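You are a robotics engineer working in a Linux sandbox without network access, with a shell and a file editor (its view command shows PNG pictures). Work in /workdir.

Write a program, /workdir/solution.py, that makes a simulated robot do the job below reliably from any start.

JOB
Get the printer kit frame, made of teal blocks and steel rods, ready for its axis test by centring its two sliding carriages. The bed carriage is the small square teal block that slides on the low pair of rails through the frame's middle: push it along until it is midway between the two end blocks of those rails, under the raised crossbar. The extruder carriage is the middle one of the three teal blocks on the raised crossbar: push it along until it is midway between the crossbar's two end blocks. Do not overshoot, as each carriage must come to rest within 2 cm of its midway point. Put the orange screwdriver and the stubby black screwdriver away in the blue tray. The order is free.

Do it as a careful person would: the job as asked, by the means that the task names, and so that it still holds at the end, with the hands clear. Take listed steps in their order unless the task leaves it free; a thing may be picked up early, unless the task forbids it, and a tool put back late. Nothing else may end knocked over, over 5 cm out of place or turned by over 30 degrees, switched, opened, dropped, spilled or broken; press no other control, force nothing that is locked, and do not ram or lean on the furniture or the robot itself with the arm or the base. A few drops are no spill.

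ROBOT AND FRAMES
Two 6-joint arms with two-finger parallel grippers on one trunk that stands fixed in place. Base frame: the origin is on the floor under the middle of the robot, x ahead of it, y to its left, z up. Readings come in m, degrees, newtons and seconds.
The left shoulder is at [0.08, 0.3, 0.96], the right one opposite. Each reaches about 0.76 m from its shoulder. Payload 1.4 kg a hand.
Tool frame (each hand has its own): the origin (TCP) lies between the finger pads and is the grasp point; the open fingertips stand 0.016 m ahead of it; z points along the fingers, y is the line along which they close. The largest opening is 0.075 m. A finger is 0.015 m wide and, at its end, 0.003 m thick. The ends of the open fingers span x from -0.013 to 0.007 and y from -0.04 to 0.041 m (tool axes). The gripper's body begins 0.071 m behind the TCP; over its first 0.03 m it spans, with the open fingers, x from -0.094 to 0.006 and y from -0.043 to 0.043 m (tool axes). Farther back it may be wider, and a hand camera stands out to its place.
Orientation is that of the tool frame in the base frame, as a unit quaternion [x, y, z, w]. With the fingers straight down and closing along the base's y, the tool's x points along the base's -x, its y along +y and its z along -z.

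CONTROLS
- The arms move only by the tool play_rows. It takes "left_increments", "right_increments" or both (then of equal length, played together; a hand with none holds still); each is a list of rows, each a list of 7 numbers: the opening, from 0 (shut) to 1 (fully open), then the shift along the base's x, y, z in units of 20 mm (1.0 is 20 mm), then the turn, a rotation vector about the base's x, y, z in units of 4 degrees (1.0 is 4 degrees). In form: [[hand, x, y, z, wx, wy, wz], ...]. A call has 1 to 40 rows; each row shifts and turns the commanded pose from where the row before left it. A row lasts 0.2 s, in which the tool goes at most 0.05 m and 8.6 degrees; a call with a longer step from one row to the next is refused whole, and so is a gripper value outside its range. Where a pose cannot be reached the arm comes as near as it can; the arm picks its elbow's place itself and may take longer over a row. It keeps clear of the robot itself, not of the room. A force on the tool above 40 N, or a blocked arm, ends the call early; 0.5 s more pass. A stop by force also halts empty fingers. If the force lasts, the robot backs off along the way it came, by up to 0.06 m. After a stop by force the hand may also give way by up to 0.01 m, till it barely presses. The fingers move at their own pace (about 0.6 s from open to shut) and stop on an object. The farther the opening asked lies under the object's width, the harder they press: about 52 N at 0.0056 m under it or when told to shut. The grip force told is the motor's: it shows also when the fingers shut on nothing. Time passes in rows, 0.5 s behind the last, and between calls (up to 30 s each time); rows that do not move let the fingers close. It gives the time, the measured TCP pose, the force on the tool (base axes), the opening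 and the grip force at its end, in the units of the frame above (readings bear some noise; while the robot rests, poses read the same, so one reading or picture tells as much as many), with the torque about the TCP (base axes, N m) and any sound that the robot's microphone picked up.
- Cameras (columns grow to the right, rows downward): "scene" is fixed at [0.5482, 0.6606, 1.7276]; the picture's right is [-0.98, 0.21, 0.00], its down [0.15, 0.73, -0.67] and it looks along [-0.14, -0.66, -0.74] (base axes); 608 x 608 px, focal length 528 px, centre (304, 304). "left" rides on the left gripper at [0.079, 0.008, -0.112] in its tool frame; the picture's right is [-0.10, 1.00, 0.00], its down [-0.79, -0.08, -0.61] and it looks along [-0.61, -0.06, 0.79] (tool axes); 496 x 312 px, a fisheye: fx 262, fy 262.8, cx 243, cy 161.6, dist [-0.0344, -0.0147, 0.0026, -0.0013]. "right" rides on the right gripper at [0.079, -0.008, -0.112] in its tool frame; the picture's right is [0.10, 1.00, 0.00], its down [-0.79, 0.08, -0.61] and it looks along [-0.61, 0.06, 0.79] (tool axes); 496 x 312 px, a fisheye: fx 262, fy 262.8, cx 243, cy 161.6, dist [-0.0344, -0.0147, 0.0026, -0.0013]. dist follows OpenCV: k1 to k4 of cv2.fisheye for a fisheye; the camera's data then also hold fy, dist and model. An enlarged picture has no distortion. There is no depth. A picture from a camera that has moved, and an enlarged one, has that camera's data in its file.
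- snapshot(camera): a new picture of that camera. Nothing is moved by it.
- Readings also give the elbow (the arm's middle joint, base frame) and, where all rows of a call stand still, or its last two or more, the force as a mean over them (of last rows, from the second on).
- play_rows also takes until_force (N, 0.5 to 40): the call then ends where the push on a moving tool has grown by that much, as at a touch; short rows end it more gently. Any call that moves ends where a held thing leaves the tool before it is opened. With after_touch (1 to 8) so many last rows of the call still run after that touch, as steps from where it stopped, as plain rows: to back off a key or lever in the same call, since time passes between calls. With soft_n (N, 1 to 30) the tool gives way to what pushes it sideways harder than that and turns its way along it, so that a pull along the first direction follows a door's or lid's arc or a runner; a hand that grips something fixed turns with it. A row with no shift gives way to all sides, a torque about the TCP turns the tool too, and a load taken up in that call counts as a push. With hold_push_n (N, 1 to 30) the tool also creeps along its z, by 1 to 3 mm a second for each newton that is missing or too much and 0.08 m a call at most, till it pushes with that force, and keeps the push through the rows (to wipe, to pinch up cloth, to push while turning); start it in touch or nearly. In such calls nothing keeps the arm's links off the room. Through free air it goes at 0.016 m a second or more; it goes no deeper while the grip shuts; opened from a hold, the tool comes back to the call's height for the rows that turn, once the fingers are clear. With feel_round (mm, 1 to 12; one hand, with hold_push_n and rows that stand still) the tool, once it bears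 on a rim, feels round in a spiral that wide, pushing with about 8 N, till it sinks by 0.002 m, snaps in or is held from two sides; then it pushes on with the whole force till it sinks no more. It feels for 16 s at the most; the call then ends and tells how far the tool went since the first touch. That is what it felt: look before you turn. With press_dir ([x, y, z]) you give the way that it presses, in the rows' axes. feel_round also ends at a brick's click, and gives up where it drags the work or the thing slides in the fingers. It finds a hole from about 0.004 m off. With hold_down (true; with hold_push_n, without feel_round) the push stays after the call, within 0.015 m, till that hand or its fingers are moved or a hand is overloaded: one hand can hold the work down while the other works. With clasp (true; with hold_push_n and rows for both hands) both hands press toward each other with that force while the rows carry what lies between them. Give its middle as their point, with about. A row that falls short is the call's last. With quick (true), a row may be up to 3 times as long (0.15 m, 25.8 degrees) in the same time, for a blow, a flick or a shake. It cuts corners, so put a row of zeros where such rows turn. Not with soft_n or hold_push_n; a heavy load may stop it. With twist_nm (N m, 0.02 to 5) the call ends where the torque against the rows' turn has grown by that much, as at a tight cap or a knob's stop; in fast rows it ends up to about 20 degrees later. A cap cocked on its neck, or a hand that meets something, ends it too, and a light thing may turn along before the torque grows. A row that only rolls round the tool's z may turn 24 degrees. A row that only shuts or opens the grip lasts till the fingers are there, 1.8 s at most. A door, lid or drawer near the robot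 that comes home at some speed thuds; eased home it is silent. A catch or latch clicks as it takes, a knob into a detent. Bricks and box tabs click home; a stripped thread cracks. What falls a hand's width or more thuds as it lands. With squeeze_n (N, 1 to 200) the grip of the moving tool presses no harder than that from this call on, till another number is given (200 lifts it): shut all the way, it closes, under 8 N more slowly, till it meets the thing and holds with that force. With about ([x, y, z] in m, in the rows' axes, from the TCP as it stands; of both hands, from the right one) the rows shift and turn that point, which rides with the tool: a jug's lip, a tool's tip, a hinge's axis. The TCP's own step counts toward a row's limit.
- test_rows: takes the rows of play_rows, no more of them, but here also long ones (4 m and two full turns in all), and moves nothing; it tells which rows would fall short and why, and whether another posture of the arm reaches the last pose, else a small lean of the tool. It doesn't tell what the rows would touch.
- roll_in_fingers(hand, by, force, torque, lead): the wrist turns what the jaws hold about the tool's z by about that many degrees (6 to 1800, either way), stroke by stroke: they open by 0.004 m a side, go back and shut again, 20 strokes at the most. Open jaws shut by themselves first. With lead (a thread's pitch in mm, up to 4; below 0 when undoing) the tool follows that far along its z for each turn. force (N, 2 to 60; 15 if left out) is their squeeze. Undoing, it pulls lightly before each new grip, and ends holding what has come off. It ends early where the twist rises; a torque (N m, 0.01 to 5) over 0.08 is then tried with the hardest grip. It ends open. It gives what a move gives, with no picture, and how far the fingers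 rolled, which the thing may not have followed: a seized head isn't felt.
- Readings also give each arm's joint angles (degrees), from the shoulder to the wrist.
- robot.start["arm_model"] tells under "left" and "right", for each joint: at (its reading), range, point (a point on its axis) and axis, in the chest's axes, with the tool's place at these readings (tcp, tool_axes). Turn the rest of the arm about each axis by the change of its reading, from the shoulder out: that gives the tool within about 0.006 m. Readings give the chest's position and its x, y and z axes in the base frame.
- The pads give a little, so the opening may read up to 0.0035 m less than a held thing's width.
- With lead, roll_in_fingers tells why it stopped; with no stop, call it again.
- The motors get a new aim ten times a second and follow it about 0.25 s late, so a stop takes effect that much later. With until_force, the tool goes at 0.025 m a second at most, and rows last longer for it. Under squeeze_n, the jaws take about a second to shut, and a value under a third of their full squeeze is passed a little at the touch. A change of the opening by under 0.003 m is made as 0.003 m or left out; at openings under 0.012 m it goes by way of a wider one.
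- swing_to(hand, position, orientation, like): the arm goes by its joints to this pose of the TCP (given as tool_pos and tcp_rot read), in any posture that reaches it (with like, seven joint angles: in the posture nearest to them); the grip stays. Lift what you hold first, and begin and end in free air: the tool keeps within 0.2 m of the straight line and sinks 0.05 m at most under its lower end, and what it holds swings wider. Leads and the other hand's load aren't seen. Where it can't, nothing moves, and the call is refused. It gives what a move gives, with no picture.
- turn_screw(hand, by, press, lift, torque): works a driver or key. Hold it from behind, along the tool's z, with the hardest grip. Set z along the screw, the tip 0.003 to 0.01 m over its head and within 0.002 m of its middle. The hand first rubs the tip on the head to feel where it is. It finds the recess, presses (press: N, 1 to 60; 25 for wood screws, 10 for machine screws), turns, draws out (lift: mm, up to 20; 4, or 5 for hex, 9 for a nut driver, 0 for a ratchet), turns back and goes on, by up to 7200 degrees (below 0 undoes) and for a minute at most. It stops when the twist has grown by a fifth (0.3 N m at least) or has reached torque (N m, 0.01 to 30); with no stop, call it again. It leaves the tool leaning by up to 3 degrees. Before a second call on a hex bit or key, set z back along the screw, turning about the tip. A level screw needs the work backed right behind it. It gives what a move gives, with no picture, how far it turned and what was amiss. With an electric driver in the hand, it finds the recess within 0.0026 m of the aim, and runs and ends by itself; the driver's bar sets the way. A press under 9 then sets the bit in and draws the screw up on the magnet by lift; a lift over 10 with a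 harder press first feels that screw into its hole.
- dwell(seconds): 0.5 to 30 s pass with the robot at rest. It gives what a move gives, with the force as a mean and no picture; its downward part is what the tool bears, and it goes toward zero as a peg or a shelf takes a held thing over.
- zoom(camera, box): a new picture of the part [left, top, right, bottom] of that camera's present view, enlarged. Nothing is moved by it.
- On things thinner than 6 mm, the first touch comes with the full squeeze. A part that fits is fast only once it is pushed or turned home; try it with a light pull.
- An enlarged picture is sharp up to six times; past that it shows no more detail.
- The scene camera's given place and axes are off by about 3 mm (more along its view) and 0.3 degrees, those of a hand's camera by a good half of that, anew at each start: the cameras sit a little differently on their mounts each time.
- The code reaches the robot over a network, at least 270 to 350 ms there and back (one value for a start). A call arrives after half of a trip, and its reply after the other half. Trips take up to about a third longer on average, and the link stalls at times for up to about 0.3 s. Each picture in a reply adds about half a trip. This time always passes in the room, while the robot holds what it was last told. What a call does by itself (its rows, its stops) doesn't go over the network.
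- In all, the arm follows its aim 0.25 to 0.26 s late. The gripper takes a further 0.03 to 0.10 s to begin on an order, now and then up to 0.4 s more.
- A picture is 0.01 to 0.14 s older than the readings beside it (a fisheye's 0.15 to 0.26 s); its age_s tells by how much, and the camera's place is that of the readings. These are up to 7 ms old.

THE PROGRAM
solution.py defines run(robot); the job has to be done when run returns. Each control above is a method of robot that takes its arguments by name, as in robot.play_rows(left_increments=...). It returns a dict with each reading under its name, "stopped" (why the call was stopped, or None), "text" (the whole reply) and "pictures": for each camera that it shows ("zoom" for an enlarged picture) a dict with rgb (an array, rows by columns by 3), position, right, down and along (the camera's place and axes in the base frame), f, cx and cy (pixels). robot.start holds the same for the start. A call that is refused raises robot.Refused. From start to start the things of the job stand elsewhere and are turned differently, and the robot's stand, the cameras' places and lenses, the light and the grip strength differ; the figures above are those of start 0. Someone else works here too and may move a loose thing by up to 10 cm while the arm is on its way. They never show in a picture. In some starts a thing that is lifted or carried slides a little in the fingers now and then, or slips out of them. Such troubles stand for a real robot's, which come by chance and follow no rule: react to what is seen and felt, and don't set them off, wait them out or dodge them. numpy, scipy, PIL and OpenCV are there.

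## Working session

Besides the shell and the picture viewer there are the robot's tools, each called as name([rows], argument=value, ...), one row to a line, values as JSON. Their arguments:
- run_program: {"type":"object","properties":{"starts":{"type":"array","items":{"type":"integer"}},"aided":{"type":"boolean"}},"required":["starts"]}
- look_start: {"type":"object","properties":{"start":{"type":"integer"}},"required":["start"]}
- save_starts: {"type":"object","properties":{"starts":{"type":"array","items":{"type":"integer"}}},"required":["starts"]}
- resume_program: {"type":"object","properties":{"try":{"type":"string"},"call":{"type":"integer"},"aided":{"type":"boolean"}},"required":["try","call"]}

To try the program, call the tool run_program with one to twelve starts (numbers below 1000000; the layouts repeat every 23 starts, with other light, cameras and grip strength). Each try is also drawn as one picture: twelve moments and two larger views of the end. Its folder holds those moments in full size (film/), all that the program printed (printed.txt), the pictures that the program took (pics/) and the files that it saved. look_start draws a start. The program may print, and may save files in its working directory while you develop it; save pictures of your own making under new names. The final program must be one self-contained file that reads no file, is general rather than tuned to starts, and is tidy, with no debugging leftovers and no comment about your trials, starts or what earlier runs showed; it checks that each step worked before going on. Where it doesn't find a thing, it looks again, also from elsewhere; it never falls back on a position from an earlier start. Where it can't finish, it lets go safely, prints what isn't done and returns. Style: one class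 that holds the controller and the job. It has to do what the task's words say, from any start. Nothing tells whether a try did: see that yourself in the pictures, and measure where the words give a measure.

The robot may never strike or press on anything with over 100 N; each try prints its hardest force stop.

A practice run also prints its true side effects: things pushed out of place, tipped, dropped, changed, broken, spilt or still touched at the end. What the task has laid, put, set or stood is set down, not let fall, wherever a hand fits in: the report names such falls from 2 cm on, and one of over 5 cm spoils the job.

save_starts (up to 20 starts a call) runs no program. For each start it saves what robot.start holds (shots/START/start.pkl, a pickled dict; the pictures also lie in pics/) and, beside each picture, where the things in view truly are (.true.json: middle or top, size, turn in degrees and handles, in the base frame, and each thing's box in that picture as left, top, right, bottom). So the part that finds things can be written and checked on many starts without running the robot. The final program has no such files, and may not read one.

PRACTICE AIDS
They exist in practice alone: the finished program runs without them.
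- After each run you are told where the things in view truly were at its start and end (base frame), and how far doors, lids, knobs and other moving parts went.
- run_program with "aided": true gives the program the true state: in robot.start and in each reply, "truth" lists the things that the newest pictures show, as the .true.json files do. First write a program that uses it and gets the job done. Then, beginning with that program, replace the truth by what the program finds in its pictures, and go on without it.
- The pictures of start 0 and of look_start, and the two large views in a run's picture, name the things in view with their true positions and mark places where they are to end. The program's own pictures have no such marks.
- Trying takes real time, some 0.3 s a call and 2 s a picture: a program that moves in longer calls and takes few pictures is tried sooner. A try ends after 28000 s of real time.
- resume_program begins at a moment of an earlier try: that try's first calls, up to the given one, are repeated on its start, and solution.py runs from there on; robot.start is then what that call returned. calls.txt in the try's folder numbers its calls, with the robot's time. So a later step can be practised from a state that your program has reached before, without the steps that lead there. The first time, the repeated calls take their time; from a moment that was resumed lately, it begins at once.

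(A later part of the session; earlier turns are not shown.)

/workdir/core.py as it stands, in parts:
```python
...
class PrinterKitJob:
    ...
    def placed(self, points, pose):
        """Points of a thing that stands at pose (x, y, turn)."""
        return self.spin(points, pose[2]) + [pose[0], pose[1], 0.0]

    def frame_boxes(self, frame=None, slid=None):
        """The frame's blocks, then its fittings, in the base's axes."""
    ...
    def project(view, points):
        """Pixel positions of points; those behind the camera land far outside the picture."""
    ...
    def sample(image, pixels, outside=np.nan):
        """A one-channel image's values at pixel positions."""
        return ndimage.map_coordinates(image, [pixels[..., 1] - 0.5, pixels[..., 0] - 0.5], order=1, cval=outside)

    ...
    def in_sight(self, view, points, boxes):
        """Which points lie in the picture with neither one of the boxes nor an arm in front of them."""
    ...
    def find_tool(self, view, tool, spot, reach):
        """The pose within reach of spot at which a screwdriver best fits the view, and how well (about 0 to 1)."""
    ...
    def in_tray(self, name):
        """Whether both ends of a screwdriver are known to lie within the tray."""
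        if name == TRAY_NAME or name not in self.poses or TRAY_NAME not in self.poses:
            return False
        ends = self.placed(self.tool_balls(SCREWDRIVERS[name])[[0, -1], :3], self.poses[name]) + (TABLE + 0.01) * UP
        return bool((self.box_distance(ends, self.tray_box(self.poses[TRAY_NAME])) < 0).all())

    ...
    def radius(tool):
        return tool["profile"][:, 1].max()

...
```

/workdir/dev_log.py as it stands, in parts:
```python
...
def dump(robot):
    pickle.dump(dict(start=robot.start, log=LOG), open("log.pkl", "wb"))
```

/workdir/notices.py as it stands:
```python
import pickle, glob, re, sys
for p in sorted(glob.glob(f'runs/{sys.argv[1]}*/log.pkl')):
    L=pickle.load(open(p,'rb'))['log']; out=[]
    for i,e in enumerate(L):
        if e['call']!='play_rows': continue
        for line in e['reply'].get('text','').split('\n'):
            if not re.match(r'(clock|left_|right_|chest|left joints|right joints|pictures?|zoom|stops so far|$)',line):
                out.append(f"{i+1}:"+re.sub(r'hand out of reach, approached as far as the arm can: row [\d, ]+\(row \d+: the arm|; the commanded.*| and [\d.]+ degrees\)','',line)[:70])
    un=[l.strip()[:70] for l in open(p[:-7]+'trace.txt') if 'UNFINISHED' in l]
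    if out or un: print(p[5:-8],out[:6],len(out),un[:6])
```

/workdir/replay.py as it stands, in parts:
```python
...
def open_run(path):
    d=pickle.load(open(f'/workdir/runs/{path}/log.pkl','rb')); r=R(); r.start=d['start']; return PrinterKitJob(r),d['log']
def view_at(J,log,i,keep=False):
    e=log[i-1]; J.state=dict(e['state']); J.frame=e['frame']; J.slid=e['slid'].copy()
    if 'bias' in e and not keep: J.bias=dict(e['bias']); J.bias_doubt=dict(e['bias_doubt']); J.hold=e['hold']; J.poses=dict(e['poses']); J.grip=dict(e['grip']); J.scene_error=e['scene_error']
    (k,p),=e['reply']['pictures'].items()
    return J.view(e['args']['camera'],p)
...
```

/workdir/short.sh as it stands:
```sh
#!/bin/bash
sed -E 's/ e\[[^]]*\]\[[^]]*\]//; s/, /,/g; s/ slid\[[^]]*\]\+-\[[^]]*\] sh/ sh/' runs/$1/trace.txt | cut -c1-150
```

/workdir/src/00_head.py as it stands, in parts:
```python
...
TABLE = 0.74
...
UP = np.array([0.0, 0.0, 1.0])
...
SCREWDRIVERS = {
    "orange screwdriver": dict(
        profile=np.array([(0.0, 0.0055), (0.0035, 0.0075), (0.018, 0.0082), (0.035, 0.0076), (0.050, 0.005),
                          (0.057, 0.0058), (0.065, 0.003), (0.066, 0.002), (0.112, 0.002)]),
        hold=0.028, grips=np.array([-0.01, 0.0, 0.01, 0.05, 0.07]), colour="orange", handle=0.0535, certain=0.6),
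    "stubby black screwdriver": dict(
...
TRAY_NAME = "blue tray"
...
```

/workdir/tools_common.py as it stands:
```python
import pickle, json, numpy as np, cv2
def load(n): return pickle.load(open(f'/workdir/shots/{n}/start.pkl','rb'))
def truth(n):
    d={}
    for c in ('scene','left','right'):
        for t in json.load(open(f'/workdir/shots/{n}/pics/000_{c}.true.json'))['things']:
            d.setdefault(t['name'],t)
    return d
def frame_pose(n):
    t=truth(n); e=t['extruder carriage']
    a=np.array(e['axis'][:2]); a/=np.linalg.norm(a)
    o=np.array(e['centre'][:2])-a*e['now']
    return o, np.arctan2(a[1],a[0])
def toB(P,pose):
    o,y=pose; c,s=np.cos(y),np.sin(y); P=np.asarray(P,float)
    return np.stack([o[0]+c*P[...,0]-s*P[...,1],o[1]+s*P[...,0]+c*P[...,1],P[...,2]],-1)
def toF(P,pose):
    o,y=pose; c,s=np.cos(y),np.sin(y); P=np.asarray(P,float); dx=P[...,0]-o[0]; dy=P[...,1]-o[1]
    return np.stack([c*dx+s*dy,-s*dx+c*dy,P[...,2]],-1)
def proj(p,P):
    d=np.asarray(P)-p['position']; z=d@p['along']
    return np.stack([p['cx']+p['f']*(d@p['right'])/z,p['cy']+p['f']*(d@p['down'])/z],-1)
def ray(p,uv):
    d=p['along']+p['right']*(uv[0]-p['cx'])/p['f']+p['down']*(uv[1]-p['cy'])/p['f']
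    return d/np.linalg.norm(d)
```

run_program(starts=[115,116,120,129,130,131,132,133,136,137,117])

```text
start 115: the program ran to its end; ended at 357 s after 161 calls; force stops 0; side effects: none; picture: runs/019_start115/film.png
truly, at the start (base frame, m): black stubby screwdriver middle [0.544, -0.148, 0.753], turned -45.0 degrees; finished parts tray middle [0.26, 0.175, 0.754], turned -148.0 degrees; orange screwdriver middle [0.438, -0.042, 0.748], turned -45.0 degrees; bed carriage middle [0.667, 0.118, 0.824], slid to -0.075 (shut -0.125, open 0.12); extruder carriage middle [0.775, 0.147, 1.031], slid to 0.1 (shut -0.085, open 0.115); teal hex driver middle [0.356, 0.366, 0.747], turned -122.0 degrees; spare nut bag middle [0.335, 0.332, 0.749], turned -45.0 degrees; steel nut bag middle [0.466, 0.25, 0.752], turned -45.0 degrees; inner tension screw middle [0.527, 0.232, 0.821], turned to 0.0 degrees (shut 0.0, open 1080.0); outer tension screw middle [0.539, 0.245, 0.821], turned to 0.0 degrees (shut 0.0, open 1080.0); inner tension plunger middle [0.532, 0.227, 0.821], slid to 0.0 (shut 0.0, open 0.002); outer tension plunger middle [0.544, 0.24, 0.821], slid to 0.0 (shut 0.0, open 0.002); orange pulley bag middle [0.377, 0.403, 0.751], turned -44.0 degrees; short black screw middle [0.377, 0.181, 0.744], turned 123.0 degrees; long screw bag middle [0.48, 0.407, 0.75], turned -45.0 degrees; filament offcut middle [0.569, 0.35, 0.741], turned -45.0 degrees
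truly, at the end (base frame, m): black stubby screwdriver middle [0.242, 0.2, 0.757], turned 55.0 degrees; finished parts tray middle [0.257, 0.177, 0.754], turned -148.0 degrees; orange screwdriver middle [0.262, 0.168, 0.752], turned -102.0 degrees; bed carriage middle [0.722, 0.067, 0.824], slid to -0.0011 (shut -0.125, open 0.12); extruder carriage middle [0.71, 0.081, 1.029], slid to 0.0087 (shut -0.085, open 0.115); guide book cover middle [0.346, 0.625, 0.767], turned to -0.0 degrees (shut 0.0, open 175.0); print spatula middle [0.34, 0.534, 0.776], turned -155.0 degrees; white tool tray middle [0.359, 0.649, 0.767], turned -52.0 degrees; orange pulley bag middle [0.377, 0.403, 0.751], turned -44.0 degrees; spare nut bag middle [0.335, 0.332, 0.749], turned -45.0 degrees; teal hex driver middle [0.356, 0.366, 0.747], turned -122.0 degrees
truly, parts that move: bed carriage slides from -125 (shut) to 120 (open) mm: -75 at the start, -75 to -1.1 on the way, -1.1 at the end; extruder carriage slides from -85 (shut) to 115 (open) mm: 100 at the start, 8.7 to 100 on the way, 8.7 at the end; inner tension screw turns from 0 (shut) to 1080 (open) degrees: 0 at the start, 0 to 0 on the way, 0 at the end; outer tension screw turns from 0 (shut) to 1080 (open) degrees: 0 at the start, 0 to 0 on the way, 0 at the end; inner tension plunger slides from 0 (shut) to 2 (open) mm: 0 at the start, 0 to 0 on the way, 0 at the end; outer tension plunger slides from 0 (shut) to 2 (open) mm: 0 at the start, 0 to 0 on the way, 0 at the end; guide book cover turns from 0 (shut) to 175 (open) degrees: -0 at the start, -0 to -0 on the way, -0 at the end; pliers handle turns from 0 (shut) to 24 (open) degrees: -0 at the start, -0 to -0 on the way, -0 at the end
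Both carriages are centred and both screwdrivers lie in the blue tray.

start 116: the program ran to its end; ended at 290 s after 143 calls; force stops 0; side effects: stubby driver is still touched; picture: runs/019_start116/film.png
truly, at the start (base frame, m): black stubby screwdriver middle [0.544, -0.218, 0.753], turned -45.0 degrees; finished parts tray middle [0.244, 0.108, 0.754], turned 141.0 degrees; orange screwdriver middle [0.438, -0.113, 0.748], turned -45.0 degrees; bed carriage middle [0.667, 0.047, 0.824], slid to -0.075 (shut -0.125, open 0.12); extruder carriage middle [0.775, 0.076, 1.031], slid to 0.1 (shut -0.085, open 0.115); teal hex driver middle [0.356, 0.295, 0.747], turned -122.0 degrees; orange pulley bag middle [0.377, 0.333, 0.751], turned -44.0 degrees; spare nut bag middle [0.335, 0.261, 0.749], turned -45.0 degrees; long screw bag middle [0.48, 0.337, 0.75], turned -45.0 degrees; steel nut bag middle [0.466, 0.18, 0.752], turned -45.0 degrees; inner tension screw middle [0.527, 0.161, 0.821], turned to 0.0 degrees (shut 0.0, open 1080.0); print spatula middle [0.34, 0.463, 0.776], turned -155.0 degrees; inner tension plunger middle [0.532, 0.156, 0.821], slid to 0.0 (shut 0.0, open 0.002); long black screw middle [0.553, 0.363, 0.743], turned -46.0 degrees; motor screw bag middle [0.54, 0.423, 0.75], turned -45.0 degrees; filament offcut middle [0.569, 0.279, 0.741], turned -45.0 degrees
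truly, at the end (base frame, m): black stubby screwdriver middle [0.066, -0.551, 0.948], turned -92.0 degrees; finished parts tray middle [0.244, 0.108, 0.754], turned 141.0 degrees; orange screwdriver middle [0.246, 0.114, 0.752], turned 91.0 degrees; bed carriage middle [0.724, -0.004, 0.824], slid to 0.0015 (shut -0.125, open 0.12); extruder carriage middle [0.714, 0.015, 1.03], slid to 0.0136 (shut -0.085, open 0.115); white tool tray middle [0.359, 0.579, 0.767], turned -52.0 degrees; orange pulley bag middle [0.377, 0.333, 0.751], turned -44.0 degrees; spare nut bag middle [0.335, 0.261, 0.749], turned -45.0 degrees
truly, parts that move: bed carriage slides from -125 (shut) to 120 (open) mm: -75 at the start, -75 to 1.5 on the way, 1.5 at the end; extruder carriage slides from -85 (shut) to 115 (open) mm: 100 at the start, 13.6 to 100 on the way, 13.6 at the end; inner tension screw turns from 0 (shut) to 1080 (open) degrees: 0 at the start, 0 to 0 on the way, 0 at the end; inner tension plunger slides from 0 (shut) to 2 (open) mm: 0 at the start, 0 to 0 on the way, 0 at the end; guide book cover turns from 0 (shut) to 175 (open) degrees: -0 at the start, -0 to -0 on the way, -0 at the end; tape lock slides from 0 (shut) to 7 (open) mm: 0 at the start, 0 to 0 on the way, 0 at the end; pliers handle turns from 0 (shut) to 24 (open) degrees: -0 at the start, -0 to -0 on the way, -0 at the end; outer tension plunger slides from 0 (shut) to 2 (open) mm: 0 at the start, 0 to 0 on the way, 0 at the end
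Both carriages are centred and both screwdrivers lie in the blue tray.

start 120: the program ran to its end; ended at 292 s after 150 calls; force stops 0; side effects: none; picture: runs/019_start120/film.png
truly, at the start (base frame, m): black stubby screwdriver middle [0.544, -0.148, 0.753], turned -45.0 degrees; finished parts tray middle [0.256, 0.163, 0.754], turned -20.0 degrees; orange screwdriver middle [0.438, -0.042, 0.748], turned -45.0 degrees; bed carriage middle [0.667, 0.118, 0.824], slid to -0.075 (shut -0.125, open 0.12); extruder carriage middle [0.775, 0.147, 1.031], slid to 0.1 (shut -0.085, open 0.115); teal hex driver middle [0.356, 0.366, 0.747], turned -122.0 degrees; spare nut bag middle [0.335, 0.332, 0.749], turned -45.0 degrees; steel nut bag middle [0.466, 0.25, 0.752], turned -45.0 degrees; inner tension screw middle [0.527, 0.232, 0.821], turned to 0.0 degrees (shut 0.0, open 1080.0); outer tension screw middle [0.539, 0.245, 0.821], turned to 0.0 degrees (shut 0.0, open 1080.0); inner tension plunger middle [0.532, 0.227, 0.821], slid to 0.0 (shut 0.0, open 0.002); outer tension plunger middle [0.544, 0.24, 0.821], slid to 0.0 (shut 0.0, open 0.002); orange pulley bag middle [0.377, 0.403, 0.751], turned -44.0 degrees; short black screw middle [0.377, 0.181, 0.744], turned 123.0 degrees; long screw bag middle [0.48, 0.407, 0.75], turned -45.0 degrees; filament offcut middle [0.569, 0.35, 0.741], turned -45.0 degrees
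truly, at the end (base frame, m): black stubby screwdriver middle [0.28, 0.189, 0.757], turned -26.0 degrees; finished parts tray middle [0.256, 0.169, 0.754], turned -22.0 degrees; orange screwdriver middle [0.25, 0.166, 0.752], turned 118.0 degrees; bed carriage middle [0.719, 0.071, 0.824], slid to -0.0056 (shut -0.125, open 0.12); extruder carriage middle [0.711, 0.083, 1.03], slid to 0.0094 (shut -0.085, open 0.115); guide book cover middle [0.346, 0.625, 0.767], turned to -0.0 degrees (shut 0.0, open 175.0); white tool tray middle [0.359, 0.649, 0.767], turned -52.0 degrees; orange pulley bag middle [0.377, 0.403, 0.751], turned -44.0 degrees; spare nut bag middle [0.335, 0.332, 0.749], turned -45.0 degrees
truly, parts that move: bed carriage slides from -125 (shut) to 120 (open) mm: -75 at the start, -75 to -5.6 on the way, -5.6 at the end; extruder carriage slides from -85 (shut) to 115 (open) mm: 100 at the start, 9.4 to 100 on the way, 9.4 at the end; inner tension screw turns from 0 (shut) to 1080 (open) degrees: 0 at the start, 0 to 0 on the way, 0 at the end; outer tension screw turns from 0 (shut) to 1080 (open) degrees: 0 at the start, 0 to 0 on the way, 0 at the end; inner tension plunger slides from 0 (shut) to 2 (open) mm: 0 at the start, 0 to 0 on the way, 0 at the end; outer tension plunger slides from 0 (shut) to 2 (open) mm: 0 at the start, 0 to 0 on the way, 0 at the end; guide book cover turns from 0 (shut) to 175 (open) degrees: -0 at the start, -0 to -0 on the way, -0 at the end; tape lock slides from 0 (shut) to 7 (open) mm: 0 at the start, 0 to 0 on the way, 0 at the end
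Both carriages are centred and both screwdrivers lie in the blue tray.

start 129: the program ran to its end; ended at 305 s after 148 calls; force stops 0; side effects: none; picture: runs/019_start129/film.png
truly, at the start (base frame, m): black stubby screwdriver middle [0.28, -0.589, 0.753], turned -90.0 degrees; finished parts tray middle [0.314, -0.147, 0.754], turned 19.0 degrees; orange screwdriver middle [0.28, -0.439, 0.748], turned -90.0 degrees; bed carriage middle [0.555, -0.489, 0.824], slid to -0.075 (shut -0.125, open 0.12); extruder carriage middle [0.652, -0.544, 1.031], slid to 0.1 (shut -0.085, open 0.115); gantry motor lead middle [0.386, -0.529, 0.867]; gantry cable bundle middle [0.439, -0.557, 0.75], turned -94.0 degrees; sponge middle [0.565, 0.515, 0.756]; plate cleaner spray trigger middle [0.7, 0.31, 0.92], turned to -0.0 degrees (shut 0.0, open 20.0); tape lock middle [0.315, -0.871, 0.754], slid to 0.0 (shut 0.0, open 0.007); long screw tray middle [0.675, 0.41, 0.75], turned -86.0 degrees; large hex key middle [0.477, -0.688, 0.743], turned -70.0 degrees; maroon nut driver middle [0.45, -0.822, 0.758], turned -46.0 degrees; lift cable bundle middle [0.503, -0.561, 0.75], turned -1.0 degrees; tape measure middle [0.311, -0.904, 0.754], turned -162.0 degrees; plate cleaner spray middle [0.73, 0.315, 0.852], turned 10.0 degrees
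truly, at the end (base frame, m): black stubby screwdriver middle [0.284, -0.132, 0.757], turned 56.0 degrees; finished parts tray middle [0.31, -0.145, 0.754], turned 19.0 degrees; orange screwdriver middle [0.307, -0.153, 0.752], turned -119.0 degrees; bed carriage middle [0.559, -0.566, 0.824], slid to 0.0024 (shut -0.125, open 0.12); extruder carriage middle [0.564, -0.544, 1.03], slid to 0.0127 (shut -0.085, open 0.115); gantry motor lead middle [0.386, -0.528, 0.867]; gantry cable bundle middle [0.439, -0.557, 0.75], turned -94.0 degrees
truly, parts that move: bed carriage slides from -125 (shut) to 120 (open) mm: -75 at the start, -75 to 2.4 on the way, 2.4 at the end; extruder carriage slides from -85 (shut) to 115 (open) mm: 100 at the start, 12.7 to 100 on the way, 12.7 at the end; plate cleaner spray trigger turns from 0 (shut) to 20 (open) degrees: -0 at the start, -0 to -0 on the way, -0 at the end; tape lock slides from 0 (shut) to 7 (open) mm: 0 at the start, 0 to 0 on the way, 0 at the end; tape hook slides from 0 (shut) to 500 (open) mm: -0 at the start, -0 to -0 on the way, -0 at the end; cross gantry slides from -100 (shut) to 100 (open) mm: -0.6 at the start, -1.7 to -0.6 on the way, -1.7 at the end; pliers handle turns from 0 (shut) to 24 (open) degrees: -0 at the start, -0 to -0 on the way, -0 at the end; inner tension plunger slides from 0 (shut) to 2 (open) mm: 0 at the start, 0 to 0 on the way, 0 at the end
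Both carriages are centred and both screwdrivers lie in the blue tray.

start 130: the program ran to its end; ended at 293 s after 148 calls; force stops 0; side effects: none; picture: runs/019_start130/film.png
truly, at the start (base frame, m): black stubby screwdriver middle [0.544, -0.218, 0.753], turned -45.0 degrees; finished parts tray middle [0.303, 0.079, 0.754], turned -51.0 degrees; orange screwdriver middle [0.438, -0.113, 0.748], turned -45.0 degrees; bed carriage middle [0.667, 0.047, 0.824], slid to -0.075 (shut -0.125, open 0.12); extruder carriage middle [0.775, 0.076, 1.031], slid to 0.1 (shut -0.085, open 0.115); teal hex driver middle [0.356, 0.295, 0.747], turned -122.0 degrees; orange pulley bag middle [0.377, 0.333, 0.751], turned -44.0 degrees; spare nut bag middle [0.335, 0.261, 0.749], turned -45.0 degrees; long screw bag middle [0.48, 0.337, 0.75], turned -45.0 degrees; steel nut bag middle [0.466, 0.18, 0.752], turned -45.0 degrees; inner tension screw middle [0.527, 0.161, 0.821], turned to 0.0 degrees (shut 0.0, open 1080.0); print spatula middle [0.34, 0.463, 0.776], turned -155.0 degrees; inner tension plunger middle [0.532, 0.156, 0.821], slid to 0.0 (shut 0.0, open 0.002); long black screw middle [0.553, 0.363, 0.743], turned -46.0 degrees; motor screw bag middle [0.54, 0.423, 0.75], turned -45.0 degrees; filament offcut middle [0.569, 0.279, 0.741], turned -45.0 degrees
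truly, at the end (base frame, m): black stubby screwdriver middle [0.314, 0.054, 0.757], turned 10.0 degrees; finished parts tray middle [0.302, 0.078, 0.754], turned -51.0 degrees; orange screwdriver middle [0.299, 0.091, 0.752], turned 4.0 degrees; bed carriage middle [0.723, -0.004, 0.824], slid to 0.0004 (shut -0.125, open 0.12); extruder carriage middle [0.712, 0.013, 1.03], slid to 0.0103 (shut -0.085, open 0.115); guide book cover middle [0.346, 0.555, 0.767], turned to -0.0 degrees (shut 0.0, open 175.0); assembly guide book middle [0.346, 0.555, 0.755], turned -52.0 degrees; white tool tray middle [0.359, 0.579, 0.767], turned -52.0 degrees; print spatula middle [0.34, 0.463, 0.776], turned -155.0 degrees; teal screwdriver middle [0.406, 0.534, 0.781], turned -168.0 degrees; orange pulley bag middle [0.377, 0.333, 0.751], turned -44.0 degrees
truly, parts that move: bed carriage slides from -125 (shut) to 120 (open) mm: -75 at the start, -75 to 0.4 on the way, 0.4 at the end; extruder carriage slides from -85 (shut) to 115 (open) mm: 100 at the start, 10.3 to 100 on the way, 10.3 at the end; inner tension screw turns from 0 (shut) to 1080 (open) degrees: 0 at the start, 0 to 0 on the way, 0 at the end; inner tension plunger slides from 0 (shut) to 2 (open) mm: 0 at the start, 0 to 0 on the way, 0 at the end; guide book cover turns from 0 (shut) to 175 (open) degrees: -0 at the start, -0 to -0 on the way, -0 at the end; tape lock slides from 0 (shut) to 7 (open) mm: 0 at the start, 0 to 0 on the way, 0 at the end; pliers handle turns from 0 (shut) to 24 (open) degrees: -0 at the start, -0 to -0 on the way, -0 at the end; outer tension plunger slides from 0 (shut) to 2 (open) mm: 0 at the start, 0 to 0 on the way, 0 at the end
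Both carriages are centred and both screwdrivers lie in the blue tray.

start 131: the program ran to its end; ended at 312 s after 142 calls; force stops 0; side effects: none; picture: runs/019_start131/film.png
truly, at the start (base frame, m): black stubby screwdriver middle [0.28, -0.539, 0.753], turned -90.0 degrees; finished parts tray middle [0.337, -0.062, 0.754], turned -29.0 degrees; orange screwdriver middle [0.28, -0.389, 0.748], turned -90.0 degrees; bed carriage middle [0.555, -0.439, 0.824], slid to -0.075 (shut -0.125, open 0.12); extruder carriage middle [0.652, -0.494, 1.031], slid to 0.1 (shut -0.085, open 0.115); gantry motor lead middle [0.386, -0.479, 0.867]; tape lock middle [0.315, -0.821, 0.754], slid to 0.0 (shut 0.0, open 0.007); tape measure middle [0.311, -0.854, 0.754], turned -162.0 degrees; tape hook middle [0.305, -0.876, 0.754], slid to -0.0 (shut 0.0, open 0.5); gantry cable bundle middle [0.439, -0.507, 0.75], turned -94.0 degrees; plate cleaner spray trigger middle [0.7, 0.36, 0.92], turned to -0.0 degrees (shut 0.0, open 20.0); large hex key middle [0.477, -0.638, 0.743], turned -70.0 degrees; sponge middle [0.565, 0.565, 0.756]; feed key middle [0.332, -0.921, 0.771], slid to -0.0 (shut 0.0, open 0.002); guide book cover middle [0.687, 0.148, 0.767], turned to -0.0 degrees (shut 0.0, open 175.0); heat key middle [0.355, -0.921, 0.771], slid to -0.0 (shut 0.0, open 0.002)
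truly, at the end (base frame, m): black stubby screwdriver middle [0.361, -0.074, 0.757], turned 31.0 degrees; finished parts tray middle [0.338, -0.063, 0.754], turned -29.0 degrees; orange screwdriver middle [0.337, -0.051, 0.752], turned 20.0 degrees; bed carriage middle [0.559, -0.513, 0.824], slid to -0.0006 (shut -0.125, open 0.12); extruder carriage middle [0.562, -0.494, 1.03], slid to 0.0103 (shut -0.085, open 0.115); gantry motor lead middle [0.386, -0.478, 0.867]; tape lock middle [0.315, -0.821, 0.754], slid to 0.0 (shut 0.0, open 0.007); gantry cable bundle middle [0.439, -0.507, 0.75], turned -94.0 degrees; tape measure middle [0.311, -0.854, 0.754], turned -162.0 degrees
truly, parts that move: bed carriage slides from -125 (shut) to 120 (open) mm: -75 at the start, -75 to -0.6 on the way, -0.6 at the end; extruder carriage slides from -85 (shut) to 115 (open) mm: 100 at the start, 10.3 to 100 on the way, 10.3 at the end; tape lock slides from 0 (shut) to 7 (open) mm: 0 at the start, 0 to 0 on the way, 0 at the end; tape hook slides from 0 (shut) to 500 (open) mm: -0 at the start, -0 to -0 on the way, -0 at the end; plate cleaner spray trigger turns from 0 (shut) to 20 (open) degrees: -0 at the start, -0 to -0 on the way, -0 at the end; feed key slides from 0 (shut) to 2 (open) mm: -0 at the start, -0 to -0 on the way, -0 at the end; guide book cover turns from 0 (shut) to 175 (open) degrees: -0 at the start, -0 to -0 on the way, -0 at the end; heat key slides from 0 (shut) to 2 (open) mm: -0 at the start, -0 to -0 on the way, -0 at the end
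Both carriages are centred and both screwdrivers lie in the blue tray.

start 132: the program ran to its end; ended at 328 s after 143 calls; force stops 0; side effects: none; picture: runs/019_start132/film.png
truly, at the start (base frame, m): black stubby screwdriver middle [0.28, -0.539, 0.753], turned -90.0 degrees; finished parts tray middle [0.337, -0.069, 0.754], turned 95.0 degrees; orange screwdriver middle [0.28, -0.389, 0.748], turned -90.0 degrees; bed carriage middle [0.555, -0.439, 0.824], slid to -0.075 (shut -0.125, open 0.12); extruder carriage middle [0.652, -0.494, 1.031], slid to 0.1 (shut -0.085, open 0.115); gantry motor lead middle [0.386, -0.479, 0.867]; tape lock middle [0.315, -0.821, 0.754], slid to 0.0 (shut 0.0, open 0.007); tape measure middle [0.311, -0.854, 0.754], turned -162.0 degrees; gantry cable bundle middle [0.439, -0.507, 0.75], turned -94.0 degrees; maroon nut driver middle [0.45, -0.772, 0.758], turned -46.0 degrees; tape hook middle [0.305, -0.876, 0.754], slid to -0.0 (shut 0.0, open 0.5); plate cleaner spray trigger middle [0.7, 0.36, 0.92], turned to -0.0 degrees (shut 0.0, open 20.0); large hex key middle [0.477, -0.638, 0.743], turned -70.0 degrees; sponge middle [0.565, 0.565, 0.756]; guide book cover middle [0.687, 0.148, 0.767], turned to -0.0 degrees (shut 0.0, open 175.0); feed key middle [0.332, -0.921, 0.771], slid to -0.0 (shut 0.0, open 0.002)
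truly, at the end (base frame, m): black stubby screwdriver middle [0.36, -0.058, 0.757], turned -55.0 degrees; finished parts tray middle [0.335, -0.069, 0.754], turned 95.0 degrees; orange screwdriver middle [0.336, -0.077, 0.752], turned -44.0 degrees; bed carriage middle [0.559, -0.513, 0.824], slid to -0.0001 (shut -0.125, open 0.12); extruder carriage middle [0.562, -0.494, 1.03], slid to 0.0106 (shut -0.085, open 0.115); gantry motor lead middle [0.386, -0.478, 0.867]; tape lock middle [0.315, -0.821, 0.754], slid to 0.0 (shut 0.0, open 0.007); gantry cable bundle middle [0.439, -0.507, 0.75], turned -94.0 degrees; tape measure middle [0.311, -0.854, 0.754], turned -162.0 degrees
truly, parts that move: bed carriage slides from -125 (shut) to 120 (open) mm: -75 at the start, -75 to -0.1 on the way, -0.1 at the end; extruder carriage slides from -85 (shut) to 115 (open) mm: 100 at the start, 10.6 to 100 on the way, 10.6 at the end; tape lock slides from 0 (shut) to 7 (open) mm: 0 at the start, 0 to 0 on the way, 0 at the end; tape hook slides from 0 (shut) to 500 (open) mm: -0 at the start, -0 to -0 on the way, -0 at the end; plate cleaner spray trigger turns from 0 (shut) to 20 (open) degrees: -0 at the start, -0 to -0 on the way, -0 at the end; guide book cover turns from 0 (shut) to 175 (open) degrees: -0 at the start, -0 to -0 on the way, -0 at the end; feed key slides from 0 (shut) to 2 (open) mm: -0 at the start, -0 to -0 on the way, -0 at the end; heat key slides from 0 (shut) to 2 (open) mm: -0 at the start, -0 to -0 on the way, -0 at the end
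Both carriages are centred and both screwdrivers lie in the blue tray.

start 133: the program ran to its end; ended at 304 s after 153 calls; force stops 0; side effects: none; picture: runs/019_start133/film.png
truly, at the start (base frame, m): black stubby screwdriver middle [0.544, -0.218, 0.753], turned -45.0 degrees; finished parts tray middle [0.262, 0.076, 0.754], turned -19.0 degrees; orange screwdriver middle [0.438, -0.113, 0.748], turned -45.0 degrees; bed carriage middle [0.667, 0.047, 0.824], slid to -0.075 (shut -0.125, open 0.12); extruder carriage middle [0.775, 0.076, 1.031], slid to 0.1 (shut -0.085, open 0.115); teal hex driver middle [0.356, 0.295, 0.747], turned -122.0 degrees; orange pulley bag middle [0.377, 0.333, 0.751], turned -44.0 degrees; spare nut bag middle [0.335, 0.261, 0.749], turned -45.0 degrees; long screw bag middle [0.48, 0.337, 0.75], turned -45.0 degrees; steel nut bag middle [0.466, 0.18, 0.752], turned -45.0 degrees; inner tension screw middle [0.527, 0.161, 0.821], turned to 0.0 degrees (shut 0.0, open 1080.0); print spatula middle [0.34, 0.463, 0.776], turned -155.0 degrees; inner tension plunger middle [0.532, 0.156, 0.821], slid to 0.0 (shut 0.0, open 0.002); long black screw middle [0.553, 0.363, 0.743], turned -46.0 degrees; motor screw bag middle [0.54, 0.423, 0.75], turned -45.0 degrees; filament offcut middle [0.569, 0.279, 0.741], turned -45.0 degrees
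truly, at the end (base frame, m): black stubby screwdriver middle [0.283, 0.065, 0.757], turned 36.0 degrees; finished parts tray middle [0.262, 0.073, 0.754], turned -19.0 degrees; orange screwdriver middle [0.256, 0.09, 0.752], turned 27.0 degrees; bed carriage middle [0.723, -0.004, 0.824], slid to 0.0005 (shut -0.125, open 0.12); extruder carriage middle [0.711, 0.012, 1.03], slid to 0.01 (shut -0.085, open 0.115); guide book cover middle [0.346, 0.555, 0.767], turned to -0.0 degrees (shut 0.0, open 175.0); white tool tray middle [0.359, 0.579, 0.767], turned -52.0 degrees; print spatula middle [0.34, 0.463, 0.776], turned -155.0 degrees; teal screwdriver middle [0.406, 0.534, 0.781], turned -168.0 degrees; orange pulley bag middle [0.377, 0.333, 0.751], turned -44.0 degrees; spare nut bag middle [0.335, 0.261, 0.749], turned -45.0 degrees
truly, parts that move: bed carriage slides from -125 (shut) to 120 (open) mm: -75 at the start, -75 to 0.5 on the way, 0.5 at the end; extruder carriage slides from -85 (shut) to 115 (open) mm: 100 at the start, 10 to 100 on the way, 10 at the end; inner tension screw turns from 0 (shut) to 1080 (open) degrees: 0 at the start, 0 to 0 on the way, 0 at the end; inner tension plunger slides from 0 (shut) to 2 (open) mm: 0 at the start, 0 to 0 on the way, 0 at the end; guide book cover turns from 0 (shut) to 175 (open) degrees: -0 at the start, -0 to -0 on the way, -0 at the end; tape lock slides from 0 (shut) to 7 (open) mm: 0 at the start, 0 to 0 on the way, 0 at the end; pliers handle turns from 0 (shut) to 24 (open) degrees: -0 at the start, -0 to -0 on the way, -0 at the end; outer tension plunger slides from 0 (shut) to 2 (open) mm: 0 at the start, 0 to 0 on the way, 0 at the end
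Both carriages are centred and both screwdrivers lie in the blue tray.

start 136: the program ran to its end; ended at 279 s after 144 calls; force stops 0; side effects: none; picture: runs/019_start136/film.png
truly, at the start (base frame, m): black stubby screwdriver middle [0.33, -0.539, 0.753], turned -90.0 degrees; finished parts tray middle [0.342, 0.017, 0.754], turned 91.0 degrees; orange screwdriver middle [0.33, -0.389, 0.748], turned -90.0 degrees; bed carriage middle [0.605, -0.439, 0.824], slid to -0.075 (shut -0.125, open 0.12); extruder carriage middle [0.702, -0.494, 1.031], slid to 0.1 (shut -0.085, open 0.115); gantry motor lead middle [0.436, -0.479, 0.867]; tape measure middle [0.361, -0.854, 0.754], turned -162.0 degrees; tape hook middle [0.355, -0.876, 0.754], slid to -0.0 (shut 0.0, open 0.5); maroon nut driver middle [0.5, -0.772, 0.758], turned -46.0 degrees; gantry cable bundle middle [0.489, -0.507, 0.75], turned -94.0 degrees; plate cleaner spray trigger middle [0.75, 0.36, 0.92], turned to -0.0 degrees (shut 0.0, open 20.0); feed key middle [0.382, -0.921, 0.771], slid to -0.0 (shut 0.0, open 0.002); sponge middle [0.615, 0.565, 0.756]; large hex key middle [0.527, -0.638, 0.743], turned -70.0 degrees; heat key middle [0.405, -0.921, 0.771], slid to -0.0 (shut 0.0, open 0.002); printed wheel middle [0.408, -0.951, 0.875], turned -90.0 degrees
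truly, at the end (base frame, m): black stubby screwdriver middle [0.336, 0.052, 0.757], turned 24.0 degrees; finished parts tray middle [0.34, 0.019, 0.754], turned 91.0 degrees; orange screwdriver middle [0.347, 0.024, 0.752], turned 48.0 degrees; bed carriage middle [0.609, -0.514, 0.824], slid to 0.0002 (shut -0.125, open 0.12); extruder carriage middle [0.614, -0.494, 1.03], slid to 0.0126 (shut -0.085, open 0.115); gantry motor lead middle [0.436, -0.478, 0.867]; tape lock middle [0.365, -0.821, 0.754], slid to 0.0 (shut 0.0, open 0.007)
truly, parts that move: bed carriage slides from -125 (shut) to 120 (open) mm: -75 at the start, -75 to 0.2 on the way, 0.2 at the end; extruder carriage slides from -85 (shut) to 115 (open) mm: 100 at the start, 12.6 to 100 on the way, 12.6 at the end; tape hook slides from 0 (shut) to 500 (open) mm: -0 at the start, -0 to -0 on the way, -0 at the end; plate cleaner spray trigger turns from 0 (shut) to 20 (open) degrees: -0 at the start, -0 to -0 on the way, -0 at the end; feed key slides from 0 (shut) to 2 (open) mm: -0 at the start, -0 to -0 on the way, -0 at the end; heat key slides from 0 (shut) to 2 (open) mm: -0 at the start, -0 to -0 on the way, -0 at the end; print key slides from 0 (shut) to 2 (open) mm: -0 at the start, -0 to -0 on the way, -0 at the end; tape lock slides from 0 (shut) to 7 (open) mm: 0 at the start, 0 to 0 on the way, 0 at the end
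Both carriages are centred and both screwdrivers lie in the blue tray.

start 137: the program ran to its end; ended at 235 s after 121 calls; force stops 0; side effects: none; picture: runs/019_start137/film.png
truly, at the start (base frame, m): black stubby screwdriver middle [0.544, -0.218, 0.753], turned -45.0 degrees; finished parts tray middle [0.262, 0.142, 0.754], turned -97.0 degrees; orange screwdriver middle [0.438, -0.113, 0.748], turned -45.0 degrees; bed carriage middle [0.667, 0.047, 0.824], slid to -0.075 (shut -0.125, open 0.12); extruder carriage middle [0.775, 0.076, 1.031], slid to 0.1 (shut -0.085, open 0.115); teal hex driver middle [0.356, 0.295, 0.747], turned -122.0 degrees; orange pulley bag middle [0.377, 0.333, 0.751], turned -44.0 degrees; spare nut bag middle [0.335, 0.261, 0.749], turned -45.0 degrees; long screw bag middle [0.48, 0.337, 0.75], turned -45.0 degrees; steel nut bag middle [0.466, 0.18, 0.752], turned -45.0 degrees; inner tension screw middle [0.527, 0.161, 0.821], turned to 0.0 degrees (shut 0.0, open 1080.0); print spatula middle [0.34, 0.463, 0.776], turned -155.0 degrees; inner tension plunger middle [0.532, 0.156, 0.821], slid to 0.0 (shut 0.0, open 0.002); long black screw middle [0.553, 0.363, 0.743], turned -46.0 degrees; motor screw bag middle [0.54, 0.423, 0.75], turned -45.0 degrees; filament offcut middle [0.569, 0.279, 0.741], turned -45.0 degrees
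truly, at the end (base frame, m): black stubby screwdriver middle [0.287, 0.135, 0.757], turned 60.0 degrees; finished parts tray middle [0.261, 0.143, 0.754], turned -97.0 degrees; orange screwdriver middle [0.267, 0.147, 0.752], turned 41.0 degrees; bed carriage middle [0.725, -0.006, 0.824], slid to 0.0032 (shut -0.125, open 0.12); extruder carriage middle [0.715, 0.017, 1.03], slid to 0.0159 (shut -0.085, open 0.115); plate cleaner spray trigger middle [0.205, 0.714, 0.92], turned to -0.0 degrees (shut 0.0, open 20.0); plate cleaner spray middle [0.223, 0.739, 0.852], turned 55.0 degrees; sponge middle [-0.035, 0.764, 0.756]; long screw tray middle [0.117, 0.767, 0.75], turned -41.0 degrees; felt glue dauber middle [0.074, 0.838, 0.774], turned -45.0 degrees; short screw tray middle [0.165, 0.827, 0.75], turned -48.0 degrees; guide book cover middle [0.346, 0.555, 0.767], turned to -0.0 degrees (shut 0.0, open 175.0); assembly guide book middle [0.346, 0.555, 0.755], turned -52.0 degrees; white tool tray middle [0.359, 0.579, 0.767], turned -52.0 degrees; bed glue tin middle [0.004, 0.88, 0.747], turned -45.0 degrees; print spatula middle [0.34, 0.463, 0.776], turned -155.0 degrees
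truly, parts that move: bed carriage slides from -125 (shut) to 120 (open) mm: -75 at the start, -75 to 3.2 on the way, 3.2 at the end; extruder carriage slides from -85 (shut) to 115 (open) mm: 100 at the start, 15.9 to 100 on the way, 15.9 at the end; inner tension screw turns from 0 (shut) to 1080 (open) degrees: 0 at the start, 0 to 0 on the way, 0 at the end; inner tension plunger slides from 0 (shut) to 2 (open) mm: 0 at the start, 0 to 0 on the way, 0 at the end; guide book cover turns from 0 (shut) to 175 (open) degrees: -0 at the start, -0 to -0 on the way, -0 at the end; pliers handle turns from 0 (shut) to 24 (open) degrees: -0 at the start, -0 to -0 on the way, -0 at the end; cross gantry slides from -100 (shut) to 100 (open) mm: -0.6 at the start, -1.5 to -0.6 on the way, -1.5 at the end; outer tension plunger slides from 0 (shut) to 2 (open) mm: 0 at the start, 0 to 0 on the way, 0 at the end
Both carriages are centred and both screwdrivers lie in the blue tray.

start 117: the program ran to its end; ended at 356 s after 153 calls; force stops 0; side effects: none; picture: runs/019_start117/film.png
truly, at the start (base frame, m): black stubby screwdriver middle [0.23, -0.539, 0.753], turned -90.0 degrees; finished parts tray middle [0.265, 0.02, 0.754], turned 54.0 degrees; orange screwdriver middle [0.23, -0.389, 0.748], turned -90.0 degrees; bed carriage middle [0.505, -0.439, 0.824], slid to -0.075 (shut -0.125, open 0.12); extruder carriage middle [0.602, -0.494, 1.031], slid to 0.1 (shut -0.085, open 0.115); gantry motor lead middle [0.336, -0.479, 0.867]; tape lock middle [0.265, -0.821, 0.754], slid to 0.0 (shut 0.0, open 0.007); plate cleaner spray trigger middle [0.65, 0.36, 0.92], turned to -0.0 degrees (shut 0.0, open 20.0); gantry cable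 bundle middle [0.389, -0.507, 0.75], turned -94.0 degrees; maroon nut driver middle [0.4, -0.772, 0.758], turned -46.0 degrees; tape measure middle [0.261, -0.854, 0.754], turned -162.0 degrees; large hex key middle [0.427, -0.638, 0.743], turned -70.0 degrees; tape hook middle [0.255, -0.876, 0.754], slid to -0.0 (shut 0.0, open 0.5); plate cleaner spray middle [0.68, 0.365, 0.852], turned 10.0 degrees; guide book cover middle [0.637, 0.148, 0.767], turned to -0.0 degrees (shut 0.0, open 175.0); long screw tray middle [0.625, 0.46, 0.75], turned -86.0 degrees
truly, at the end (base frame, m): black stubby screwdriver middle [0.277, 0.008, 0.757], turned 31.0 degrees; finished parts tray middle [0.265, 0.02, 0.754], turned 54.0 degrees; orange screwdriver middle [0.252, 0.033, 0.752], turned 20.0 degrees; bed carriage middle [0.509, -0.514, 0.824], slid to 0.0002 (shut -0.125, open 0.12); extruder carriage middle [0.513, -0.494, 1.03], slid to 0.011 (shut -0.085, open 0.115); gantry motor lead middle [0.336, -0.478, 0.867]; gantry cable bundle middle [0.389, -0.507, 0.75], turned -94.0 degrees; tape lock middle [0.265, -0.821, 0.754], slid to 0.0 (shut 0.0, open 0.007); tape measure middle [0.261, -0.854, 0.754], turned -162.0 degrees; maroon nut driver middle [0.4, -0.772, 0.758], turned -46.0 degrees; large hex key middle [0.427, -0.638, 0.743], turned -70.0 degrees; cross gantry middle [0.492, -0.507, 1.028], slid to -0.0016 (shut -0.1, open 0.1)
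truly, parts that move: bed carriage slides from -125 (shut) to 120 (open) mm: -75 at the start, -75 to 0.2 on the way, 0.2 at the end; extruder carriage slides from -85 (shut) to 115 (open) mm: 100 at the start, 11 to 100 on the way, 11 at the end; tape lock slides from 0 (shut) to 7 (open) mm: 0 at the start, 0 to 0 on the way, 0 at the end; plate cleaner spray trigger turns from 0 (shut) to 20 (open) degrees: -0 at the start, -0 to -0 on the way, -0 at the end; tape hook slides from 0 (shut) to 500 (open) mm: -0 at the start, -0 to -0 on the way, -0 at the end; guide book cover turns from 0 (shut) to 175 (open) degrees: -0 at the start, -0 to -0 on the way, -0 at the end; feed key slides from 0 (shut) to 2 (open) mm: -0 at the start, -0 to -0 on the way, -0 at the end; heat key slides from 0 (shut) to 2 (open) mm: -0 at the start, -0 to -0 on the way, -0 at the end
Both carriages are centred and both screwdrivers lie in the blue tray.
```

```bash
cd /workdir; ./short.sh 019_start116 | sed -n '/PUT_AWAY stubby/,$p' | tail -62; python3 notices.py 019
```

```text
100 sight r 74/137 d1.7[6,2,5] sd[2,1,2] sh[-3,-1,0] tw[0.6,0.4,2.4]
100 tool r dark [490,-200] 0.14 [528,-209,315] 0.89
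100 GRASP stubby black screwdriver right [ 0.31  0.29 -0.9 ] -1.0 [20,-2,8] 9 0.52 [0. 0. 1.] stopover None cpu 1.3
101 grip r 0.52 39 0.0
102 travel r [540,-224,814] t 221
103 sight r 42/58 d1.2[1,-4,-2] sd[3,1,2] sh[-1,-6,-3] tw[-0.1,-0.5,3.1]
103 tool r dark [528,-209] 0.02 [530,-210,314] 0.9
104   glide r [1,2,9] off [-3,-1,-6] z 815 F [0,-1,-2] 
105   glide r [3,1,6] off [1,1,0] z 820 F [-2,0,-2] 
106 sight r 39/66 d0.1[0,0,-1] sd[2,1,2] sh[0,-6,-3] tw[-0.2,-0.4,3.1]
106 tool r dark [530,-210] 0.02 [530,-210,313] 0.9
107   glide r [-1,0,-31] off [6,1,17] z 805 F [-1,-1,2] 
108   glide r [-6,-1,-17] off [0,0,0] z 788 F [-4,-1,2] 
109 sight r 31/38 d0.1[0,0,0] sd[2,1,2] sh[0,-7,-3] tw[-0.2,-0.3,3.2]
109 tool r dark [530,-210] 0.02 [528,-209,315] 0.89
110   glide r [-1,1,-23] off [0,-1,0] z 766 F [0,1,2] 
111   touch r [0,0,-6] z 759 F [-3,0,6] 2.9 
112 grip r 0.3 27 26.0
113   touch r [2,1,-1] z 758 F [-2,-2,6] 1.9 
114 grip r 0.0 26 52.4
115   glide r [-4,-1,44] off [-14,-2,-28] z 774 F [-2,0,-4] 
116   glide r [14,2,28] off [2,0,0] z 803 F [0,0,-2] 
116 CARRY [219,121,764]
117   sweep r 49 zmax 876 open 26 t 252
117   carried cpu 2.4
118 sight r 0/0 d0.0[0,0,0] sd[7,6,3] sh[-3,-5,-3] tw[0.2,-0.4,3.0]
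118 tray r [241,104] [244,111,140] 0.84 [1,0,-2]
119   glide r [-3,9,0] off [-1,-2,1] z 807 F [2,1,-1] 
120   glide r [1,2,-1] off [1,3,6] z 812 F [2,3,0] 
121 sight r 0/0 d0.0[0,0,0] sd[7,6,2] sh[-2,-5,-5] tw[0.3,-0.4,3.0]
121 tray r [244,111] [244,110,140] 0.78 [1,0,-1]
121 LAY [216,108,80] [222,128,764] [-0.23  0.36 -0.9 ] tray [244,110,140]
122   glide r [-1,-3,-15] off [2,4,6] z 803 F [-2,-4,1] 
123   glide r [-2,-4,-6] off [0,0,0] z 796 F [0,0,1] 
124   glide r [0,0,-27] off [-2,-1,0] z 770 F [-3,-4,2] 
125   glide r [2,1,0] off [-1,-2,-3] z 766 F [-3,-4,1] 
126   touch r [0,1,-1] z 766 F [-3,-4,4] 2.5 
127 grip r 0.36 27 5.1
128   glide r [-1,-3,60] off [-3,-6,-23] z 802 F [-1,0,-2] 
129   glide r [3,6,23] off [1,0,-1] z 824 F [-3,-4,-2] 
130 sight r 0/0 d0.0[0,0,0] sd[7,6,2] sh[-2,-4,-6] tw[0.4,-0.4,3.0]
130 tray r [244,110] [246,110,140] 0.7 [0,0,0]
130 tool r dark [218,108] 0.02 [241,92,82] 0.31
130 tool r dark [216,108] 0.14 [247,91,88] 0.52
130 SEARCH stubby black screwdriver t 269
131 travel r [59,-563,954] t 280
133 tool s dark [218,108] 0.02 [239,114,285] 0.33
133 tool s dark [270,100] 0.14 [245,93,91] 0.58
134 gauge s 0 True [-1,3] -> [-1,3] 105/121 d0.0[0,0,0] sd[2,2,3] slid[-1,2]+-[1.5,1.5]
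135 gauge s 1 True [-1,3] -> [-1,3] 192/210 d0.0[0,0,1] sd[2,2,2] slid[-1,3]+-[1.4,1.1]
135 PUT_AWAY orange screwdriver t 280
135 SEARCH blue tray t 280
137 tray s [246,110] [241,104,141] 0.93 [0,0,1]
137 SEARCH orange screwdriver t 280
139 tool s orange [245,85] 0.02 [243,79,92] 0.82
139 PUT_AWAY stubby black screwdriver t 280
139 SEARCH blue tray t 280
141 tray s [241,104] [241,104,141] 0.93 [0,0,1]
141 SEARCH stubby black screwdriver t 280
143 tool s dark [235,108] 0.02 [244,88,94] 0.57
143 tool s dark [270,120] 0.14 [244,88,94] 0.56
143 END 280.2 {'blue tray': [241,104,141],'orange screwdriver': [243,78,92],'stubby black screwdriver': [244,88,94]} [-1,3]
019_start115 ['73:the right forearm leant on something, up to 6 N'] 1 ['75 UNFINISHED it kept being found elsewhere']
019_start117 [] 0 ['65 UNFINISHED it kept being found elsewhere', '75 UNFINISHED it kept being found elsewhere']
019_start129 [] 0 ['74 UNFINISHED it kept being found elsewhere']
019_start130 ['17:left  is stretched; short by 0.004 m'] 1 []
```

```bash
cd /workdir; export OMP_NUM_THREADS=1; cat > intray.py <<'E'
from replay import *
import glob
def work(run):
    J,log=open_run(run); rows=[]; laid=set(); prev=None
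    for i,e in enumerate(log,1):
        h=e.get('hold')
        if prev and not h and prev['name'] in e['poses']: laid.add(prev['name'])
        if prev and not h and prev['name'] not in e['poses']: pend=prev['name']
        prev=h
        if e['call'] not in('zoom','snapshot') or TRAY_NAME not in e['poses'] or h: continue
        if e['call']=='snapshot' and e['args']['camera']=='scene': continue
        v=view_at(J,log,i); tray=e['poses'][TRAY_NAME]
        floor=J.placed(np.array(list(itertools.product(np.linspace(-.045,.045,7),np.linspace(-.04,.04,7),[TABLE+.004]))),tray)
        if J.in_sight(v,floor,J.frame_boxes()).mean()<.5 or v['name']!='scene' and np.linalg.norm(v['eye']-floor[24])>.3: continue
        for name,tool in SCREWDRIVERS.items():
            there=J.in_tray(name) and not (run=='019_start116' and 'black' in name)
            p,m=J.find_tool(v,tool,J.poses[name] if there else tray,.02 if there else .05)
            if p is None: rows.append(dict(run=run,i=i,name=name,there=there,m=0,c=0,o=0,cam=v['name'],p=p)); continue
            hp=J.project(v,J.placed(np.outer(np.linspace(-.01,.01,5),[1,0,0]),p)+(TABLE+.004+J.radius(tool))*UP); im=v[tool['colour']]
            c=np.nanmedian(J.sample(im,hp))-np.nanmedian(J.sample(im,J.project(v,floor)))
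            rows.append(dict(run=run,i=i,name=name,there=there,m=m,c=c,o=np.nanmedian(J.sample(v['orange'],hp)),cam=v['name'],p=p,lev=np.nanmedian(J.sample(v['rgb'].max(-1).astype(float),hp))))
    return rows
if __name__=='__main__':
    from multiprocessing import Pool
    runs=sorted(p.split('/')[-2] for pat in sys.argv[1:] for p in glob.glob(f'runs/{pat}/log.pkl'))
    with Pool(2) as p: rows=sum(p.map(work,runs,1),[])
    pickle.dump(rows,open('/tmp/intray.pkl','wb'))
    for name in SCREWDRIVERS:
        for there in (True,False):
            for cam in (True,False):
                R=[r for r in rows if r['name']==name and r['there']==there and (r['cam']=='scene')==cam]
                if R: print(name[:6],there,'scene' if cam else 'hand',len(R),*[k+str(np.nanpercentile([r.get(k,np.nan) for r in R],[0,5,50,95,100]).round(2)) for k in ('m','c','o','lev')])
E
time python3 intray.py '01[5789]*' 2>&1 | grep -v Warn | tail -12
```

```text
  c=np.nanmedian(J.sample(im,hp))-np.nanmedian(J.sample(im,J.project(v,floor)))
  rows.append(dict(run=run,i=i,name=name,there=there,m=m,c=c,o=np.nanmedian(J.sample(v['orange'],hp)),cam=v['name'],p=p,lev=np.nanmedian(J.sample(v['rgb'].max(-1).astype(float),hp))))
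  c=np.nanmedian(J.sample(im,hp))-np.nanmedian(J.sample(im,J.project(v,floor)))
  rows.append(dict(run=run,i=i,name=name,there=there,m=m,c=c,o=np.nanmedian(J.sample(v['orange'],hp)),cam=v['name'],p=p,lev=np.nanmedian(J.sample(v['rgb'].max(-1).astype(float),hp))))
orange True scene 203 m[0.19 0.62 0.82 0.89 0.9 ] c[0. 0. 1. 1. 1.] o[0. 0. 1. 1. 1.] lev[182.9  241.4  253.17 255.   255.  ]
orange True hand 57 m[0.43 0.56 0.74 0.86 0.88] c[0.   0.04 1.   1.   1.  ] o[0.   0.04 1.   1.   1.  ] lev[ 24.75 159.94 241.21 255.   255.  ]
orange False scene 57 m[-0.09  0.    0.    0.    0.07] c[0. 0. 0. 0. 0.] o[0. 0. 0. 0. 0.] lev[ 88.73  90.11 102.56 115.01 116.39]
orange False hand 3 m[-0.11 -0.1   0.    0.56  0.62] c[0.  0.  0.  0.9 1. ] o[0.  0.  0.  0.9 1. ] lev[ 74.77  81.33 140.36 199.39 205.95]
stubby True scene 103 m[0.43 0.51 0.82 0.87 0.88] c[-0.1   0.38  0.98  1.28  1.47] o[0. 0. 0. 0. 0.] lev[ 23.23  48.67  80.62 173.87 201.09]
stubby True hand 28 m[0.43 0.48 0.66 0.83 0.87] c[0.45 0.6  0.94 1.33 1.38] o[0. 0. 0. 0. 0.] lev[ 27.53  39.81  58.47  90.11 104.57]
stubby False scene 157 m[0.03 0.11 0.47 0.6  0.65] c[-0.06 -0.01  0.12  0.41  1.21] o[0.   0.   0.33 1.   1.  ] lev[ 63.28  96.54 247.35 255.   255.  ]
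stubby False hand 32 m[0.19 0.3  0.46 0.57 0.61] c[-0.16 -0.13  0.05  1.15  1.34] o[0. 0. 1. 1. 1.] lev[ 22.    26.92 203.69 253.97 255.  ]
real	1m4.112s
user	2m2.608s
sys	0m1.942s
```

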